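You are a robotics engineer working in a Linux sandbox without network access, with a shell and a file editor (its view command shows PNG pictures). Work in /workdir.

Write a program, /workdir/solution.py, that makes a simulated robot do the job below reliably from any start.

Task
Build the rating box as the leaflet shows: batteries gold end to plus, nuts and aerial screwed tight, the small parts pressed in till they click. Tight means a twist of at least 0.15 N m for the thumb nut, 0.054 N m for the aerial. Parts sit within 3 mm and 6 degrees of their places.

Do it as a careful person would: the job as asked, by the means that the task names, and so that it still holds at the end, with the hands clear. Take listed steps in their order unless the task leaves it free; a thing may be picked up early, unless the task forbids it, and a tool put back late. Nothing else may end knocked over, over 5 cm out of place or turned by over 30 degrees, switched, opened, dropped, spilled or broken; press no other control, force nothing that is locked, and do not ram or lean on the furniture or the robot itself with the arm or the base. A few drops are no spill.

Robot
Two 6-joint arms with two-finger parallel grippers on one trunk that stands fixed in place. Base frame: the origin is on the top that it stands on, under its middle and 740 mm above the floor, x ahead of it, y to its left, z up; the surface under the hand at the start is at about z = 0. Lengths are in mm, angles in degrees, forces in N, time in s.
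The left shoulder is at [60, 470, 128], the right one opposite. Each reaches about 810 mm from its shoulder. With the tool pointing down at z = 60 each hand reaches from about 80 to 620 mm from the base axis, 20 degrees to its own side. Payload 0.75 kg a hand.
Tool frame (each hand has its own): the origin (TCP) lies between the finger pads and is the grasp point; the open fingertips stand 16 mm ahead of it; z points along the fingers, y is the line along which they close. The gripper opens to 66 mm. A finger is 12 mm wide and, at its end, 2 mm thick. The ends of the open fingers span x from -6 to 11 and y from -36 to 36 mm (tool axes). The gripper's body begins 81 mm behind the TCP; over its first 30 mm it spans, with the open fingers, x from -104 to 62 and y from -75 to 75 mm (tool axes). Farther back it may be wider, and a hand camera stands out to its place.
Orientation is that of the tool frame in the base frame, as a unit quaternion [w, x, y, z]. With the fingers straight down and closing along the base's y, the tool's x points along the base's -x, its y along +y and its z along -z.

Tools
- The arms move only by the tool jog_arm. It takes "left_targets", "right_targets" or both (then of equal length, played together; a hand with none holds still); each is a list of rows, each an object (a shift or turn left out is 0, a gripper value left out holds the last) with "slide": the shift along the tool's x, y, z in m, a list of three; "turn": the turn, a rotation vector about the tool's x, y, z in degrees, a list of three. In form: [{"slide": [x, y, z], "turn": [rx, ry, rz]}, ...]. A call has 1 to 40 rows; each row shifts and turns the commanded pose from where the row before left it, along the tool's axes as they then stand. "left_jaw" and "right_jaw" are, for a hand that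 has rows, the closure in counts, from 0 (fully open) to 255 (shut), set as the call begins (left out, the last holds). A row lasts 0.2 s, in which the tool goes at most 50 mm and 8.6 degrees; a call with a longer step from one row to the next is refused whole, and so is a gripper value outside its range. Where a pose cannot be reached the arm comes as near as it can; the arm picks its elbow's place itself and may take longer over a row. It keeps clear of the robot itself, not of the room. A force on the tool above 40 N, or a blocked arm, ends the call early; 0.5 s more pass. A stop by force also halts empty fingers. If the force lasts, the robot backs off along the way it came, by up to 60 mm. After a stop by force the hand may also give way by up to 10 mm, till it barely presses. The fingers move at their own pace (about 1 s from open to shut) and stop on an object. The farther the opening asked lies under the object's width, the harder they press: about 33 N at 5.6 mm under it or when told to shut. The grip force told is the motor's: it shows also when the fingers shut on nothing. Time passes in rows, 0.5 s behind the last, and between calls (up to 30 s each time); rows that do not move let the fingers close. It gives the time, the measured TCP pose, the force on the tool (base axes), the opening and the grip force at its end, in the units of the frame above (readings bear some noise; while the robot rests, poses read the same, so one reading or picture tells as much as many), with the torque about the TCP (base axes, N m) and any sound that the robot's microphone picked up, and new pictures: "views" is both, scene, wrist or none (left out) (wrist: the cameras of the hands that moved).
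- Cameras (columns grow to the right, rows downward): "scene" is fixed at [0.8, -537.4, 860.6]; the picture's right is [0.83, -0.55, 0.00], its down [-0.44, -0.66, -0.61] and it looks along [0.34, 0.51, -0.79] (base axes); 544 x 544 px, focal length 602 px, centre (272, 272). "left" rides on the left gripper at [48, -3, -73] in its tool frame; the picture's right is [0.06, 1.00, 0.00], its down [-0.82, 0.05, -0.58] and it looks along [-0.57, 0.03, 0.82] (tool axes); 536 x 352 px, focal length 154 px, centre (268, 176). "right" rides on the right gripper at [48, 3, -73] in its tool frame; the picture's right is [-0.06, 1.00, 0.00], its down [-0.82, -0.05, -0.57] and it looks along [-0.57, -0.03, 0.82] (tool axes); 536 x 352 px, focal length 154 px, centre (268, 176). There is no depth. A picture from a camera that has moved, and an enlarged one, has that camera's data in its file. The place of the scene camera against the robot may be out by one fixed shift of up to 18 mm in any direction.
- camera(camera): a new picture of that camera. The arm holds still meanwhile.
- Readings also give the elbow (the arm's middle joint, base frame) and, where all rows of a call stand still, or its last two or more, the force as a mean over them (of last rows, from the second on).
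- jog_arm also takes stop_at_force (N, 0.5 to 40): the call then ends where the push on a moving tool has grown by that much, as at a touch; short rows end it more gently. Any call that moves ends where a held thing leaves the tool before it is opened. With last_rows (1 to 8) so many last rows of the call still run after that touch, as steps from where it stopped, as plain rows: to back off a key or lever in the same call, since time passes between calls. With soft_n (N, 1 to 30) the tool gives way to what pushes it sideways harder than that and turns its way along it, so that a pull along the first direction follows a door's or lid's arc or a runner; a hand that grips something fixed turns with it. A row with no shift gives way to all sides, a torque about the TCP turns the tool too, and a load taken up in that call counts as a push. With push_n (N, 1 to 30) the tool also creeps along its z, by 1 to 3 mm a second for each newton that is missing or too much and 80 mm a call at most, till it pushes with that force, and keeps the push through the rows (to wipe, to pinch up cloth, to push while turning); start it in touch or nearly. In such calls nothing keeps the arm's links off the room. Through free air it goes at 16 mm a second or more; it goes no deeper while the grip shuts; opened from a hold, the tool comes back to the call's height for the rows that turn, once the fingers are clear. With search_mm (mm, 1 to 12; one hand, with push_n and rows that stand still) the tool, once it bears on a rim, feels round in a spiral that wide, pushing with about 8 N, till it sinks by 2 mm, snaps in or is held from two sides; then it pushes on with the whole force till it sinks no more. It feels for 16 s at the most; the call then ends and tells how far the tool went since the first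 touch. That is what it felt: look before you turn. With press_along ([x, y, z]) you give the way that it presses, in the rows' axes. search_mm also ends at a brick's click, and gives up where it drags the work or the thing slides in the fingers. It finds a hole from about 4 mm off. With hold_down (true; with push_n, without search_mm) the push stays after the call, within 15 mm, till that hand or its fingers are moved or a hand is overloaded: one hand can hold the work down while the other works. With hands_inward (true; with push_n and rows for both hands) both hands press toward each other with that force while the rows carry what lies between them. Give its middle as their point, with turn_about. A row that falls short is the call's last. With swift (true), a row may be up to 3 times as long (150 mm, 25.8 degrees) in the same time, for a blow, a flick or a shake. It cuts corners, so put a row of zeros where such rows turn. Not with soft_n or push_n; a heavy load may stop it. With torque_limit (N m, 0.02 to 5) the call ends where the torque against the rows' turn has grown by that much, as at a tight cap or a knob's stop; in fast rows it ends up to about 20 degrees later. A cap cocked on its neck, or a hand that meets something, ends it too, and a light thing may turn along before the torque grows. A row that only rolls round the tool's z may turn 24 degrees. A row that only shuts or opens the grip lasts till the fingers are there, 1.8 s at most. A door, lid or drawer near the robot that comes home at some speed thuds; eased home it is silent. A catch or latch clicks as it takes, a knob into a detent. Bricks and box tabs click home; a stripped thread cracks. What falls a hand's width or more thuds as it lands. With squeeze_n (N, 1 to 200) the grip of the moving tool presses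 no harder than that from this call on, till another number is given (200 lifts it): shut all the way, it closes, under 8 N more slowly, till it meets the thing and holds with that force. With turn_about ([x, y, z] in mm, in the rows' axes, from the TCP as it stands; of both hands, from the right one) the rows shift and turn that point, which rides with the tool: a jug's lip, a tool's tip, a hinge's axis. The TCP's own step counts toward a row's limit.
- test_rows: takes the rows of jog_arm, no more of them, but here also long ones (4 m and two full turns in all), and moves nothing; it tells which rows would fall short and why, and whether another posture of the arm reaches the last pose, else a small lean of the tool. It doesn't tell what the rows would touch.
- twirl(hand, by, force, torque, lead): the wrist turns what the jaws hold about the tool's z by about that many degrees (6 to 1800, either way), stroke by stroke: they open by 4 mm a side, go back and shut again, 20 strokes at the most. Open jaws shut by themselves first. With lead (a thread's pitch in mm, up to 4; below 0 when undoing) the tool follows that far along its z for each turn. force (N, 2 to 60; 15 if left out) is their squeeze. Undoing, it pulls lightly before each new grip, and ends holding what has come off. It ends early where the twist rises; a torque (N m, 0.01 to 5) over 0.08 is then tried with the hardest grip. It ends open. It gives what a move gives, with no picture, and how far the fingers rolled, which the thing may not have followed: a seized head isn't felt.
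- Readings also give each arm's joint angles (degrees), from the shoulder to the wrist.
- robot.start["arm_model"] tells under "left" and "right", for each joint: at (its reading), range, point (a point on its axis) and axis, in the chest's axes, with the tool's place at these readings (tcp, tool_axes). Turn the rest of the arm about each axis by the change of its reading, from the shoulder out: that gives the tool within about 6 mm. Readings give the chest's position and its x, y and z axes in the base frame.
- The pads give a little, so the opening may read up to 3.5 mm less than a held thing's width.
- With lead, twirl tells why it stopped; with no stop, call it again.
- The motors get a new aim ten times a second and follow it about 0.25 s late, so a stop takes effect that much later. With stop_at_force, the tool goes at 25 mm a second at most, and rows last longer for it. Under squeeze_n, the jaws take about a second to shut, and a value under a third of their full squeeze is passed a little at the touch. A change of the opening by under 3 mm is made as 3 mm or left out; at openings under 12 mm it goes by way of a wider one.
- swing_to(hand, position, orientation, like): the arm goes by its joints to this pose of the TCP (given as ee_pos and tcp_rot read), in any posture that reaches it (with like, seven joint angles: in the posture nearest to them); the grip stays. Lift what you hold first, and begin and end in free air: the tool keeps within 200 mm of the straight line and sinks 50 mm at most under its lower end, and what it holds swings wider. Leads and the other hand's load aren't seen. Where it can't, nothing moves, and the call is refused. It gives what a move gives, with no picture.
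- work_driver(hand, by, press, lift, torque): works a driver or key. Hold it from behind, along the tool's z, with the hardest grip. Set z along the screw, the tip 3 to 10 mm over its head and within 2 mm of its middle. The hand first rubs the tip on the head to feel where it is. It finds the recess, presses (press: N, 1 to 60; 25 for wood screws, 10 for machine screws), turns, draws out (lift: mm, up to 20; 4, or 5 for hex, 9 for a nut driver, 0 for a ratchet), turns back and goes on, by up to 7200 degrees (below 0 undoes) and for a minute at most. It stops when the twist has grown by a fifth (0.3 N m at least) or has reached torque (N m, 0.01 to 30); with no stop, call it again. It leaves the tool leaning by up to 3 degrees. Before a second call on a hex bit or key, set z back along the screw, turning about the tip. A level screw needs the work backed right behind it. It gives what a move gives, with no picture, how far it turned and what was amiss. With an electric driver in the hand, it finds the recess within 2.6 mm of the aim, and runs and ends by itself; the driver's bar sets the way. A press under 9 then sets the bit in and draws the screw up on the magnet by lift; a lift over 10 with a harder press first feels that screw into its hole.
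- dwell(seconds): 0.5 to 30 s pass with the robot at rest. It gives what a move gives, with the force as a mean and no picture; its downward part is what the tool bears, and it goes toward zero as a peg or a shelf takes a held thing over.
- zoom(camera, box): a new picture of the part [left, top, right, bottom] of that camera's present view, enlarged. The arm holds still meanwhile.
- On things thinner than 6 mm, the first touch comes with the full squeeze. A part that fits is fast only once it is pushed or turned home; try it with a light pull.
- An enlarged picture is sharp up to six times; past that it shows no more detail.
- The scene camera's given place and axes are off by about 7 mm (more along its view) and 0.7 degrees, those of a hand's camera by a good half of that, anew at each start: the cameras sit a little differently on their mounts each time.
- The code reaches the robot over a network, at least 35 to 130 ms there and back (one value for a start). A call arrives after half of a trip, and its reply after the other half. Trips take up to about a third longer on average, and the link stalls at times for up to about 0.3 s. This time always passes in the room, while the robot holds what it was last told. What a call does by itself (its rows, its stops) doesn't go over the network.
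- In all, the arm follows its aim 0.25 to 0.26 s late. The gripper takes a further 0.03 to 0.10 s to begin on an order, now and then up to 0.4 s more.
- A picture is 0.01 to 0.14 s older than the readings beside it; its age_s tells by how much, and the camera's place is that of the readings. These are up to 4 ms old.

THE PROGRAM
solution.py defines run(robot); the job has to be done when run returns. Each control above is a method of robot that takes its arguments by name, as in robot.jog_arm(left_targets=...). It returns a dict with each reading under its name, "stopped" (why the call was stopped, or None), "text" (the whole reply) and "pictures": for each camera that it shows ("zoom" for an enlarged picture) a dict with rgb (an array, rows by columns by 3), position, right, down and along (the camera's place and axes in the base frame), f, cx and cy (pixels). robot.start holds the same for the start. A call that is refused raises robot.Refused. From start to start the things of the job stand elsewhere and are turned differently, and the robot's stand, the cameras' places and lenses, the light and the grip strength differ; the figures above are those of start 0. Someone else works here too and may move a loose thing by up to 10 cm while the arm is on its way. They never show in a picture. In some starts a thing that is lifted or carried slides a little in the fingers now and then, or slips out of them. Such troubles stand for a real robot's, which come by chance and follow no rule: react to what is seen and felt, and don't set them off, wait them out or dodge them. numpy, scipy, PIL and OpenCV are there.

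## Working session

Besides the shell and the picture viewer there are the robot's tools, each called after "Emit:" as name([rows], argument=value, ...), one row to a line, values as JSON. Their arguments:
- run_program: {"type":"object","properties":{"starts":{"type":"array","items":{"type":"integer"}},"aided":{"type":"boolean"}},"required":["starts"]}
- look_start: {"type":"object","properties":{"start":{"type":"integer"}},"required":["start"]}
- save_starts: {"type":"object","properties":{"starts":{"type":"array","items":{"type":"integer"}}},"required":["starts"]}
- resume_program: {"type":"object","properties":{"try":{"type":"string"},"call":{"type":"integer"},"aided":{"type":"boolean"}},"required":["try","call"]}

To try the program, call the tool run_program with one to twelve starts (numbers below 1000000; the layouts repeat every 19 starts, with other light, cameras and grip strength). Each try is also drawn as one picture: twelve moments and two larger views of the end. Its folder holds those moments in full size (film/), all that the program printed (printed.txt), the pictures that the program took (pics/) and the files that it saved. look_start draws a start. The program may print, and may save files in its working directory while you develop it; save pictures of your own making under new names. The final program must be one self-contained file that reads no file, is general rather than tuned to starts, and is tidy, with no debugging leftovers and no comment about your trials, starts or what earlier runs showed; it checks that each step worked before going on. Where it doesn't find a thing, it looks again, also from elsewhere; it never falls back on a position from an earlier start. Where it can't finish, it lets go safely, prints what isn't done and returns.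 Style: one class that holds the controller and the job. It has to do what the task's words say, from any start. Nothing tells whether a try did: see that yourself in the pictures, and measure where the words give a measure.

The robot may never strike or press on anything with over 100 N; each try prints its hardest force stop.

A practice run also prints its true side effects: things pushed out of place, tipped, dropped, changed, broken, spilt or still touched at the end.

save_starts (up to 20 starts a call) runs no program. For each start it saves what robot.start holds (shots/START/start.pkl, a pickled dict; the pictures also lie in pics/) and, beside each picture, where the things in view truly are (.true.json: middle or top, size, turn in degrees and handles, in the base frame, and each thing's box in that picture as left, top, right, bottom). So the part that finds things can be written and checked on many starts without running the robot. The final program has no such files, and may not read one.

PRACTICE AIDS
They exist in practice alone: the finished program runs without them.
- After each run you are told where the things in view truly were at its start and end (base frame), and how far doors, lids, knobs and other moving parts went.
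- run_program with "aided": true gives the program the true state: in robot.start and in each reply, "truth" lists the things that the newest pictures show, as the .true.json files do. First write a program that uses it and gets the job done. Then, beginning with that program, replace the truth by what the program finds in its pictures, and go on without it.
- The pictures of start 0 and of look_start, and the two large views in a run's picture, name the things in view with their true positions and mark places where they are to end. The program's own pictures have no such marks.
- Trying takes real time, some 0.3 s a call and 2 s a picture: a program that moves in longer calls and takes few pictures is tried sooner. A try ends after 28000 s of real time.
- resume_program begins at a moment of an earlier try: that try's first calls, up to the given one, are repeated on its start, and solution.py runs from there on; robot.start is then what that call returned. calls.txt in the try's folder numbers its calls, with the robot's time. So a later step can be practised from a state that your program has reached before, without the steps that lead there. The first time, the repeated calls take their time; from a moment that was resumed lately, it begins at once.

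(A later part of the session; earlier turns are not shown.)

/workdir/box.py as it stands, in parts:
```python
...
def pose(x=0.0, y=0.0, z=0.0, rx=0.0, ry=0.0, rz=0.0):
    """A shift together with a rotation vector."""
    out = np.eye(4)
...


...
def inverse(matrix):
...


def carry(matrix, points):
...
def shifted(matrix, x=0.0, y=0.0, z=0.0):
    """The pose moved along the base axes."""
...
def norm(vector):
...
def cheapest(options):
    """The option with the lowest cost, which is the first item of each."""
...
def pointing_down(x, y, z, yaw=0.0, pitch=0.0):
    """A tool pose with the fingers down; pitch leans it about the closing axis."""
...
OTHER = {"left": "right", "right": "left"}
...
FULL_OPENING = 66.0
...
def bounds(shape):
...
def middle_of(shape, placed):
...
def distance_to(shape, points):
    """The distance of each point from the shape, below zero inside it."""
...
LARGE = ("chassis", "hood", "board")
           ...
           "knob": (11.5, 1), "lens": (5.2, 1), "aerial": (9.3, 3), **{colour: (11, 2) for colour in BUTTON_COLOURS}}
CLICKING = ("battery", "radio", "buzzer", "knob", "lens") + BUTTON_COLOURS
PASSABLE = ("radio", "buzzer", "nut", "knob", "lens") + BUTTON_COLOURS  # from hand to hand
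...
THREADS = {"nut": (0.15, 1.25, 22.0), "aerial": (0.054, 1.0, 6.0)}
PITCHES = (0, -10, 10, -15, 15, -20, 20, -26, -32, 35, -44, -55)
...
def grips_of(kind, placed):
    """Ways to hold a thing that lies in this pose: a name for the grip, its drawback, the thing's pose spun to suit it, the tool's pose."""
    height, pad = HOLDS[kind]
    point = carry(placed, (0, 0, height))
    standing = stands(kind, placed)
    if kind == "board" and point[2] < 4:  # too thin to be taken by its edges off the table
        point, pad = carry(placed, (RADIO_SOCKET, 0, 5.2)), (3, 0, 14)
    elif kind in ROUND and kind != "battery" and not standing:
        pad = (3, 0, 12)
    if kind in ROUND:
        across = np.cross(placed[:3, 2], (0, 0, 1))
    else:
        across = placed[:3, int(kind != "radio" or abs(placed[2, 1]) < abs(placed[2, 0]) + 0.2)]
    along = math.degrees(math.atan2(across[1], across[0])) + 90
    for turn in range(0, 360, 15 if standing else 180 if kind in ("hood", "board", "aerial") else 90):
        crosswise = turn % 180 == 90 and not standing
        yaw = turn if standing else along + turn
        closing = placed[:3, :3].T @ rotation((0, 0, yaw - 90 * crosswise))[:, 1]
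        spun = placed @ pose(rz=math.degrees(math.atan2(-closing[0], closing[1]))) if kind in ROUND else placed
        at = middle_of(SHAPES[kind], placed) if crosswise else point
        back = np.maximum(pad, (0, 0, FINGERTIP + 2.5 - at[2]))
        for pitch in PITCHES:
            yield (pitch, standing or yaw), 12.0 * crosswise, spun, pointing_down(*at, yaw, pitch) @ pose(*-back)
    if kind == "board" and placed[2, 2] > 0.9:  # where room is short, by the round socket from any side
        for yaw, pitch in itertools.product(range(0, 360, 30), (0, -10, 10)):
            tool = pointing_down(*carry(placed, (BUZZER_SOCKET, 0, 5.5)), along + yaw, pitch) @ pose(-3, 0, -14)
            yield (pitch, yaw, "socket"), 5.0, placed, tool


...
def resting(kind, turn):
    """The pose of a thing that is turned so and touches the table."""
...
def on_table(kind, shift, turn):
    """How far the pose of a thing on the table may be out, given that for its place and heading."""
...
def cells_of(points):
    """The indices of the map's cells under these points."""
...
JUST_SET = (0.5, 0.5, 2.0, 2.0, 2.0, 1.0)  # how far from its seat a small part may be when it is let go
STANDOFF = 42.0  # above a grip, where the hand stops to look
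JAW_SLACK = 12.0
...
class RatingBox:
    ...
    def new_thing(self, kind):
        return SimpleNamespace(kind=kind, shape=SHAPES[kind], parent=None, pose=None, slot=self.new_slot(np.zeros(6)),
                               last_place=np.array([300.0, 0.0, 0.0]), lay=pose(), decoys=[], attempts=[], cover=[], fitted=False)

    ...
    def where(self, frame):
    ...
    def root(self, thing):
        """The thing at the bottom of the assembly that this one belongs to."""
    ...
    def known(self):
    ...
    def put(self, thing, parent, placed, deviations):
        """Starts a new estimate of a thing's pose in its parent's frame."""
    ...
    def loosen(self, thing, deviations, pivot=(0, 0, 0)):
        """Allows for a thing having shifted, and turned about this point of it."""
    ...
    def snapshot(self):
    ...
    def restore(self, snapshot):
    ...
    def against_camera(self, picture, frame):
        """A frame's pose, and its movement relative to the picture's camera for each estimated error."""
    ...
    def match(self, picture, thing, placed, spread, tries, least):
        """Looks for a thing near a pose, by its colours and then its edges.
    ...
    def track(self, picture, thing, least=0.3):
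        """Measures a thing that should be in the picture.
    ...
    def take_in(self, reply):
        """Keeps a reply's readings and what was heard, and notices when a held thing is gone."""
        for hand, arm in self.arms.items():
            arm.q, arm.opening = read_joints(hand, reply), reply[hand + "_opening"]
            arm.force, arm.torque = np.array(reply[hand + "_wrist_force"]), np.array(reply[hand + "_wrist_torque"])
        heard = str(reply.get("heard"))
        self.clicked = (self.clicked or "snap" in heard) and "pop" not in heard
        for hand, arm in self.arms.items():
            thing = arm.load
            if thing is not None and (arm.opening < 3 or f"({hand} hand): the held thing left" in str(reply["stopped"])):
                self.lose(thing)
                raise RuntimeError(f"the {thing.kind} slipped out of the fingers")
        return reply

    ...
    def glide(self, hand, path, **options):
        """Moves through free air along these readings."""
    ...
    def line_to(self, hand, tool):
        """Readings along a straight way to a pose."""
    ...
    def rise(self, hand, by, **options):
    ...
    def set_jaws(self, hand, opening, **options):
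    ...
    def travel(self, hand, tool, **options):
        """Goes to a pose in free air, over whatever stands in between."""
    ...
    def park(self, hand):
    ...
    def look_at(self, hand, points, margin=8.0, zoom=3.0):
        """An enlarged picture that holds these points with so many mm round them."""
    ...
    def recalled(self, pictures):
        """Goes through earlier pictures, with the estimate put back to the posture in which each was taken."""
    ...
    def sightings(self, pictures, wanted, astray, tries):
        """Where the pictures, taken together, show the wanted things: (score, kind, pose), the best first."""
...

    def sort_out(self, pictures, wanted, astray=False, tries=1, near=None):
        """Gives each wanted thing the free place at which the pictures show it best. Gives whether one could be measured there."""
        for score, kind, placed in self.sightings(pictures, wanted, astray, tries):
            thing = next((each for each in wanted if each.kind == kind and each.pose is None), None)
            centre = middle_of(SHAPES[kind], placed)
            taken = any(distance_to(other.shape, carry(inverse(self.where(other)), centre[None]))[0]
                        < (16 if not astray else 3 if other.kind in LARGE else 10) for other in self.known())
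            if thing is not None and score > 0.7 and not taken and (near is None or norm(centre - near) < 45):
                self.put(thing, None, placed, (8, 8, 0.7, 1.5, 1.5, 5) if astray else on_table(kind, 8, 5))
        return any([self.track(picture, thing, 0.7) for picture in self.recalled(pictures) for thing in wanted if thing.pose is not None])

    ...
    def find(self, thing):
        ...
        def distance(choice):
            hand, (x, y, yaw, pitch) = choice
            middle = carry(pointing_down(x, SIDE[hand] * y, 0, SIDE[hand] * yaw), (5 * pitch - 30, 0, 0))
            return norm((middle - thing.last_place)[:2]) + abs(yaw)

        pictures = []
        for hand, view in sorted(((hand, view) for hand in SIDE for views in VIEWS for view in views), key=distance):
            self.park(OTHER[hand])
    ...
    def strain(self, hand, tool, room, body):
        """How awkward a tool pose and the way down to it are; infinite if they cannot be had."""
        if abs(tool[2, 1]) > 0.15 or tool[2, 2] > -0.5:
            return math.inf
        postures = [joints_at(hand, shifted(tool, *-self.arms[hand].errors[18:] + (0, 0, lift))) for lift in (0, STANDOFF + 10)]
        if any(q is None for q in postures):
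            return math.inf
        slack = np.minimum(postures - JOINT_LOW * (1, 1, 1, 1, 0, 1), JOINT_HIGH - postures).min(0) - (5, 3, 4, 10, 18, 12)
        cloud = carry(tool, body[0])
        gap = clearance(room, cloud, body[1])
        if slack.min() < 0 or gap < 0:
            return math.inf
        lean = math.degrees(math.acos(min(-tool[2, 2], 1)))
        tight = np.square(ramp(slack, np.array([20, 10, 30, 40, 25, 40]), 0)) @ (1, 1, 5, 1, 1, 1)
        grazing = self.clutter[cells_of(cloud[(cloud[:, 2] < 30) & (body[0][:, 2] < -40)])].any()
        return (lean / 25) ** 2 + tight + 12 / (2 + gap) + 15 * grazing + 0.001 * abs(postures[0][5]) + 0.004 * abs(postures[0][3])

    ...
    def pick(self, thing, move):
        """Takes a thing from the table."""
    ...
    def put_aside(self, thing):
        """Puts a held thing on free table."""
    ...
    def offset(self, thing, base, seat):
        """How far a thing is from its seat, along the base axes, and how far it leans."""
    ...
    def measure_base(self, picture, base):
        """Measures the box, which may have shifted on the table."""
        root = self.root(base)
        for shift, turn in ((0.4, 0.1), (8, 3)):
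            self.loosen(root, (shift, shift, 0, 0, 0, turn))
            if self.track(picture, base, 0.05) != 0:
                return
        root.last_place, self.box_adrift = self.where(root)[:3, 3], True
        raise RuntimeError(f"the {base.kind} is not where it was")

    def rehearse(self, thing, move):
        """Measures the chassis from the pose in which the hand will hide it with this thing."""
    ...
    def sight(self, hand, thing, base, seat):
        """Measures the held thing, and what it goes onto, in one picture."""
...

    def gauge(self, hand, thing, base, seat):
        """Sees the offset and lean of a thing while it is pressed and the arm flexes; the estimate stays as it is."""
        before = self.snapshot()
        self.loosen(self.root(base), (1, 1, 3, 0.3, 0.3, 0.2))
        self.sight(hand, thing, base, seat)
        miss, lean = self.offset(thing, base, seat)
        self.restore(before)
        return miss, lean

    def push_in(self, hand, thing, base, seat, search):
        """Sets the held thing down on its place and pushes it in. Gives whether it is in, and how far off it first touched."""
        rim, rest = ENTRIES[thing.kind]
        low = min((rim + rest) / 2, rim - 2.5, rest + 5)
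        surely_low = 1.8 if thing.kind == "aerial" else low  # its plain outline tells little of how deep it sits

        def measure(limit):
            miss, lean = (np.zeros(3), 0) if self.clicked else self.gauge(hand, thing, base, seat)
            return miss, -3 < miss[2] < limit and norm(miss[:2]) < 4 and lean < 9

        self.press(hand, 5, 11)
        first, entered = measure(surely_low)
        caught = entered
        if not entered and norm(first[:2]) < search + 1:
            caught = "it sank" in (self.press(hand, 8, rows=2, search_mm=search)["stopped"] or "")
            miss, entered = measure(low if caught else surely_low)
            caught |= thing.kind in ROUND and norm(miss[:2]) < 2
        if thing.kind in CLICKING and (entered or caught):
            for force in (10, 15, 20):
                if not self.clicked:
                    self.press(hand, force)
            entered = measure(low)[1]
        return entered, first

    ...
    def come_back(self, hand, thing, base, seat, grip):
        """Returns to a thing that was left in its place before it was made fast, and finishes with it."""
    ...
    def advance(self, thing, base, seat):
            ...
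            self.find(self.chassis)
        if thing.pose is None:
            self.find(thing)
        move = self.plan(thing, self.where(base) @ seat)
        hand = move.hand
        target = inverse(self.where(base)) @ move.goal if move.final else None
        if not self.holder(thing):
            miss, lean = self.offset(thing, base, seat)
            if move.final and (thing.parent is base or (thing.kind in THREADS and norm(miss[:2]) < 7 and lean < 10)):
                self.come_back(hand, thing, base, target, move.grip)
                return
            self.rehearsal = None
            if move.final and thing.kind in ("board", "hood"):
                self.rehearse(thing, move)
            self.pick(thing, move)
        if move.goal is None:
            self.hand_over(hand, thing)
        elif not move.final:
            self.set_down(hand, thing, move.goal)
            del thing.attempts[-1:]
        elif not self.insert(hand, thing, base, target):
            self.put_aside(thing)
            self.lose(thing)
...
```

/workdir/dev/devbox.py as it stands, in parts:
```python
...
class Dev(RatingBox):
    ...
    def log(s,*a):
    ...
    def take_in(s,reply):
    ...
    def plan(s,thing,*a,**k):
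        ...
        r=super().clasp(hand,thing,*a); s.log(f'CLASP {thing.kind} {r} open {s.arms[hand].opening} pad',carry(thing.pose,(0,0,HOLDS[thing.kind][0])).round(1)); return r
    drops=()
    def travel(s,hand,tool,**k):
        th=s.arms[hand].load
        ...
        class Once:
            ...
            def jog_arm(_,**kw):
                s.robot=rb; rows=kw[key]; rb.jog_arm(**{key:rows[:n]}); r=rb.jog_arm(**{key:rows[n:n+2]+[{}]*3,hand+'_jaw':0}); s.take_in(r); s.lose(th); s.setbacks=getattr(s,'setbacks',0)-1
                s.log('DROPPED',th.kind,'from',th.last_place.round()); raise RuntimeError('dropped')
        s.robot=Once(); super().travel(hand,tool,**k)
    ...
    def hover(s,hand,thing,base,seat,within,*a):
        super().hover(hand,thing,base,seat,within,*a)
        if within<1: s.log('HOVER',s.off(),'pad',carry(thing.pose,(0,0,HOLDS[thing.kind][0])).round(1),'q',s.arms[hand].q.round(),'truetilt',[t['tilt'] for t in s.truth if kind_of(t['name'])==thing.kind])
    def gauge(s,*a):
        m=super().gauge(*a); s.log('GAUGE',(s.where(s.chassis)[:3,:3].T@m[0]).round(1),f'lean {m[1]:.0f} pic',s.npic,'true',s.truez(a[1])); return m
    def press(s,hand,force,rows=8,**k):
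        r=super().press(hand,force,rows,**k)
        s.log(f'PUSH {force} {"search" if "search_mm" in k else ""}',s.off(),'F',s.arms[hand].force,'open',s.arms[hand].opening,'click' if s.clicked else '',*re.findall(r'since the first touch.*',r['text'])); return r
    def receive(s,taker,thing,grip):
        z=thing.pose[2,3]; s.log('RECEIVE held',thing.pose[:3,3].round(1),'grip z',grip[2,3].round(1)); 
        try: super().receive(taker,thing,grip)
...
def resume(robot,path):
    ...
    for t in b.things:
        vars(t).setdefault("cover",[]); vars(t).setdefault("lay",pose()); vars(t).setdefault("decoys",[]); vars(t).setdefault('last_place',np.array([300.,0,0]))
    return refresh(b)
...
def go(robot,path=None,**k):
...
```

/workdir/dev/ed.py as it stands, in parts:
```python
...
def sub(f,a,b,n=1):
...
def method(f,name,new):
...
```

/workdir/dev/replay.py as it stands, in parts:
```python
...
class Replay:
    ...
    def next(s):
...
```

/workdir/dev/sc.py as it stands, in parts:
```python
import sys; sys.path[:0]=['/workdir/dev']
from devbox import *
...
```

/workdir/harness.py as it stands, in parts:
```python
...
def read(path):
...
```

```bash
cd /workdir && cat > /tmp/e2.py <<'EOF'
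import sys; sys.path[:0]=['/workdir/dev']
from ed import *
# entry check
sub('b_shapes.py','CLICKING = (','SURELY_IN = {"aerial": 2.5, "radio": 1.8}  # heights under which these are in; above them it takes a search to tell\nCLICKING = (')
method('h_handle.py','gauge','''
    def gauge(self, hand, thing, base, seat):
        """Sees the offset and lean of a thing while it is pressed and the arm flexes; the estimate stays as it is."""
        before, felt = self.snapshot(), self.offset(thing, base, seat)[0]
        self.loosen(self.root(base), (1, 1, 3, 0.3, 0.3, 0.2))
        self.sight(hand, thing, base, seat)
        seen, lean = self.offset(thing, base, seat)
        self.restore(before)
        return np.append(seen[:2], max(seen[2], felt[2])), lean  # either height errs on the low side
''')
sub('h_handle.py','''surely_low = 1.8 if thing.kind == "aerial" else low  # its plain outline tells little of how deep it sits''','surely_low = SURELY_IN.get(thing.kind, low)')
sub('h_handle.py',"entered = measure(low)[1]","entered = measure(surely_low)[1]")
# recovery
sub('d_class.py','last_place=np.array([300.0, 0.0, 0.0]), lay=pose(), decoys=[], attempts=[], cover=[], fitted=False)',
 'last_pose=pose(x=300), fell=False, lay=pose(), decoys=[], attempts=[], cover=[], fitted=False)')
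sub('h_handle.py','root.last_place, self.box_adrift = self.where(root)[:3, 3], True','root.last_pose, self.box_adrift = self.where(root), True')
sub('h_handle.py','''        self.lose(thing)
        raise RuntimeError(f"the {thing.kind} did not stay''','''        self.lose(thing, fell=True)
        raise RuntimeError(f"the {thing.kind} did not stay''')
sub('e_motion.py','self.lose(thing)','self.lose(thing, fell=True)')
method('f_survey.py','sort_out','''
    def taken(self, thing, placed, astray):
        """Whether another thing is in this place already."""
        centre = middle_of(thing.shape, placed)[None]
        return any(distance_to(other.shape, carry(inverse(self.where(other)), centre))[0] < (16 if not astray else 3 if other.kind in LARGE else 6)
                   for other in self.known() if other is not thing)

    def sort_out(self, pictures, wanted, astray=False):
        """Gives each wanted thing the free place at which the pictures show it best."""
        for score, kind, placed in self.sightings(pictures, wanted, astray, 1):
            thing = next((each for each in wanted if each.kind == kind and each.pose is None), None)
            if thing is not None and score > 0.7 and not self.taken(thing, placed, astray):
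                self.put(thing, None, placed, LYING_FLAT if astray else on_table(kind, 8, 5))
        for picture in self.recalled(pictures):
            for thing in wanted:
                if thing.pose is not None:
                    self.track(picture, thing, 0.7)
''')
method('f_survey.py','lose','''
    def lose(self, thing, fell=False):
        """Forgets where a thing is, but for the pose at which to begin looking for it."""
        thing.last_pose, thing.fell = self.where(thing), fell
        for arm in self.arms.values():
            if arm.load is thing:
                arm.load = None
        thing.parent = thing.pose = None
''')
method('f_survey.py','examine','''
    def close_views(self, thing):
        """Pictures of a thing's place from near by and from two sides."""
        centre, size = middle_of(thing.shape, thing.pose), np.ptp(bounds(thing.shape), axis=0).max()
        room, body = self.room(), self.body(FULL_OPENING)
        views = [(hand, pitch, pointing_down(*centre, yaw, pitch) @ pose(x=-12, z=-55 - size / 5))
                 for hand in SIDE for yaw in range(0, 360, 30) for pitch in PITCHES]
        pictures = []
        for wanted in (0, -32):
            cost, hand, tool = cheapest((self.strain(hand, tool, room, body) + abs(pitch - wanted) / 4, hand, tool) for hand, pitch, tool in views)
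            if math.isfinite(cost):
                self.park(OTHER[hand])
                self.travel(hand, tool, opening=FULL_OPENING)
                pictures.append(self.look_at(hand, np.array([centre, centre * (1, 1, 0)]), 15 + size / 2))
        return pictures

    def weigh(self, pictures, thing):
        """Measures a thing in these pictures. Gives how well they show it then."""
        if not any([self.track(picture, thing, 0.5) for picture in self.recalled(pictures)]) or self.taken(thing, thing.pose, True):
            return 0.0
        merits = []
        for picture in self.recalled(pictures):
            placed, effects = self.against_camera(picture, thing)
            fit = self.match(picture, thing, placed, effects @ self.covariance @ effects.T, 3, 0.3)
            merits.append(0.7 if fit is None else (fit.score + fit.share) / 2)
        return np.mean(merits)

    def examine(self, thing, falls=()):
        """Finds out how a thing lies: flat on the table, or else anyhow near one of these poses or on the box. Gives whether it is there."""
        centre = middle_of(thing.shape, thing.pose)
        pictures = self.close_views(thing)
        thing.pose = None
        heights, flat, raised = self.room()[0], [], {}
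        for score, _, placed in self.sightings(pictures, [thing], True, 8):
            middle = middle_of(thing.shape, placed)
            if norm((middle - centre)[:2]) < 45 and not self.taken(thing, placed, True):
                if heights[cells_of(middle)] > 0 and score > 0.6:
                    raised.setdefault(round(3 * placed[2, 2]), placed)
                elif score > 0.7:
                    flat.append(placed)
        before, options = self.snapshot(), [(-0.66, None)]
        for placed, deviations, handicap in ([(each, LYING_FLAT, 0) for each in flat[:1]]
                                             + [(each, LYING_ANYHOW, 0.05) for each in [*raised.values(), *falls]]):
            self.put(thing, None, placed, deviations)
            options.append((handicap - self.weigh(pictures, thing), self.snapshot()))
            self.restore(before)
        best = cheapest(options)[1]
        if best is None:
            thing.pose = None
            thing.decoys += [centre] * (not falls)
            return False
        self.restore(best)
        return True

    def look_below(self, thing):
        """Looks for a thing right under where it fell from. Gives whether it is there."""
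        middle = middle_of(thing.shape, thing.last_pose)
        lowest = resting(thing.kind, thing.last_pose)[2, 3]
        highest = min(thing.last_pose[2, 3], lowest + self.room()[3][cells_of(middle)] + 14)
        falls = [shifted(thing.last_pose, z=height - thing.last_pose[2, 3]) for height in np.arange(max(highest, lowest), lowest - 6, -12)]
        self.put(thing, None, falls[0], LYING_ANYHOW)
        return self.examine(thing, falls)
''')
sub('f_survey.py','''norm((middle - thing.last_place)[:2]) + abs(yaw)

        pictures = []
''','''norm(middle[:2] - thing.last_pose[:2, 3]) + abs(yaw)

        fell, thing.fell = thing.fell, False
        if fell and self.look_below(thing):
            return
        pictures = []
''')
sub('d_class.py','STANDOFF = 42.0','LYING_FLAT, LYING_ANYHOW = (8, 8, 0.7, 1.5, 1.5, 5), (8, 8, 7, 10, 10, 10)  # how far a stray thing may be from a guess\nSTANDOFF = 42.0')
sub('i_job.py','''            if move.final and (thing.parent is base or (thing.kind in THREADS and norm(miss[:2]) < 7 and lean < 10)):
                self.come_back(hand, thing, base, target, move.grip)
                return
            self.rehearsal = None
            if move.final and thing.kind in ("board", "hood"):
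                self.rehearse(thing, move)
            self.pick(thing, move)
''','''            there = norm(miss[:2]) < 7 and lean < 10 if thing.kind in THREADS else thing is self.hood and norm(miss) < 3 and lean < 3
            if move.final and (there or thing.parent is base):
                self.come_back(hand, thing, base, target, move.grip)
                return
            on_chassis = (np.abs(inverse(self.where(self.chassis)) @ self.where(thing))[:2, 3] < (200, 60)).all()
            self.rehearsal = None
            if move.final and thing.kind in ("board", "hood") and not on_chassis:
                self.rehearse(thing, move)
            self.pick(thing, move)
            if on_chassis and thing is self.hood:
                self.put_aside(thing)
                return
''')
# rolled grips
sub('g_plan.py','abs(tool[2, 1]) > 0.15','abs(tool[2, 1]) > 0.35')
sub('b_shapes.py','''        for pitch in PITCHES:
            yield (pitch, standing or yaw), 12.0 * crosswise, spun, pointing_down(*at, yaw, pitch) @ pose(*-back)
''','''        roll = 0 if standing or crosswise else math.degrees(math.asin(across[2])) * (1 if turn else -1)
        for pitch in PITCHES:
            yield (pitch, standing or yaw), 12.0 * crosswise, spun, pose(*at, rz=yaw) @ pose(rx=roll) @ pointing_down(0, 0, 0, 0, pitch) @ pose(*-back)
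''')
EOF
python /tmp/e2.py && ./build.sh && python - <<'EOF'
import sys; sys.path[:0]=['/workdir']
from box import *
for kind,P in (('board',pose(300,0,25,rz=-88)@pose(rx=13)),('board',pose(300,0,25,rz=40)@pose(rx=-13,ry=5)),('radio',pose(300,0,5,rz=40)@pose(rx=5,ry=29)),('radio',pose(300,0,5,rz=40)@pose(rx=29,ry=4)),('hood',pose(300,0,25,rz=88)@pose(rx=5))):
    print(kind,[ (n[0],np.round((inverse(s)@t)[:3,1],2).tolist()) for n,d,s,t in grips_of(kind,P) if n[0]==-10 and len(n)==2])
print(resting('board',pose(300,0,25,rz=-88)@pose(rx=13)).round(1))
EOF
```

```text
board [(-10, [-0.0, -1.0, 0.0]), (-10, [-0.0, 1.0, -0.0])]
board [(-10, [0.0, -1.0, 0.0]), (-10, [-0.0, 1.0, -0.0])]
radio [(-10, [-0.0, -1.0, 0.0]), (-10, [0.87, -0.0, 0.49]), (-10, [0.0, 1.0, 0.0]), (-10, [-0.87, 0.0, -0.49])]
radio [(-10, [-1.0, 0.0, -0.0]), (-10, [-0.0, -0.87, 0.49]), (-10, [1.0, 0.0, -0.0]), (-10, [0.0, 0.87, -0.49])]
hood [(-10, [0.0, -1.0, 0.0]), (-10, [-0.0, 1.0, -0.0])]
[[ 0.   1.  -0.2  0.9]
 [-1.   0.  -0.   0. ]
 [ 0.   0.2  1.   4.7]
 [ 0.   0.   0.   1. ]]
```

```bash
cd /workdir && python - <<'EOF'
s=open('dev/devbox.py').read()
s=s.replace("s.take_in(r); s.lose(th);","s.take_in(r); s.lose(th,True);").replace("th.last_place.round()","th.last_pose[:3,3].round()")
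s=s.replace("""        super().hover(hand,thing,base,seat,within,*a)
""","""        super().hover(hand,thing,base,seat,within,*a)
        if within>1 and s.step in s.hdrops:
            s.hdrops=[d for d in s.hdrops if d!=s.step]; g=np.random.default_rng(s.robot.n+int(s.arms[hand].q[0]*10)); far=g.random()<.5
            d=np.append(g.normal(0,7 if far else 1.5,2),g.uniform(0,25) if far else 0); W=s.where(hand)
            if far: s.rise(hand,d[2]+3)
            s.glide(hand,s.line_to(hand,shifted(W,*d)@pose(rz=g.normal(0,2 if far else .3))),pace=8)
            s.lose(thing,True); s.set_jaws(hand,s.arms[hand].opening+8,rest=3); s.setbacks=getattr(s,'setbacks',0)-1
            s.log('DROPPED',thing.kind,'off',d.round()); raise RuntimeError('dropped')
""")
s=s.replace("    drops=()\n","""    drops=hdrops=()
    def weigh(s,pictures,th):
        z=th.pose[2,3]; t0=th.pose[2,2]; r=super().weigh(pictures,th); deg=lambda c:round(math.degrees(math.acos(np.clip(c,-1,1))))
        s.log('WEIGH',f'z {z:.0f} tilt {deg(t0)} ->',middle_of(th.shape,th.pose).round(),deg(th.pose[2,2]),round(r,2)); return r
""")
s=s.replace("vars(t).setdefault('last_place',np.array([300.,0,0]))","vars(t).setdefault('last_pose',pose(*vars(t).get('last_place',(300,0,0)))); vars(t).setdefault('fell',False)")
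open('dev/devbox.py','w').write(s)
EOF
cat > solution.py <<'EOF'
import sys; sys.path[:0]=['/workdir/dev']
from devbox import *
def run(robot): go(robot, patience=6, hdrops=[0,1,2,3,4,5], stop=6, skip=True)
EOF
```

```text
(no output)
```

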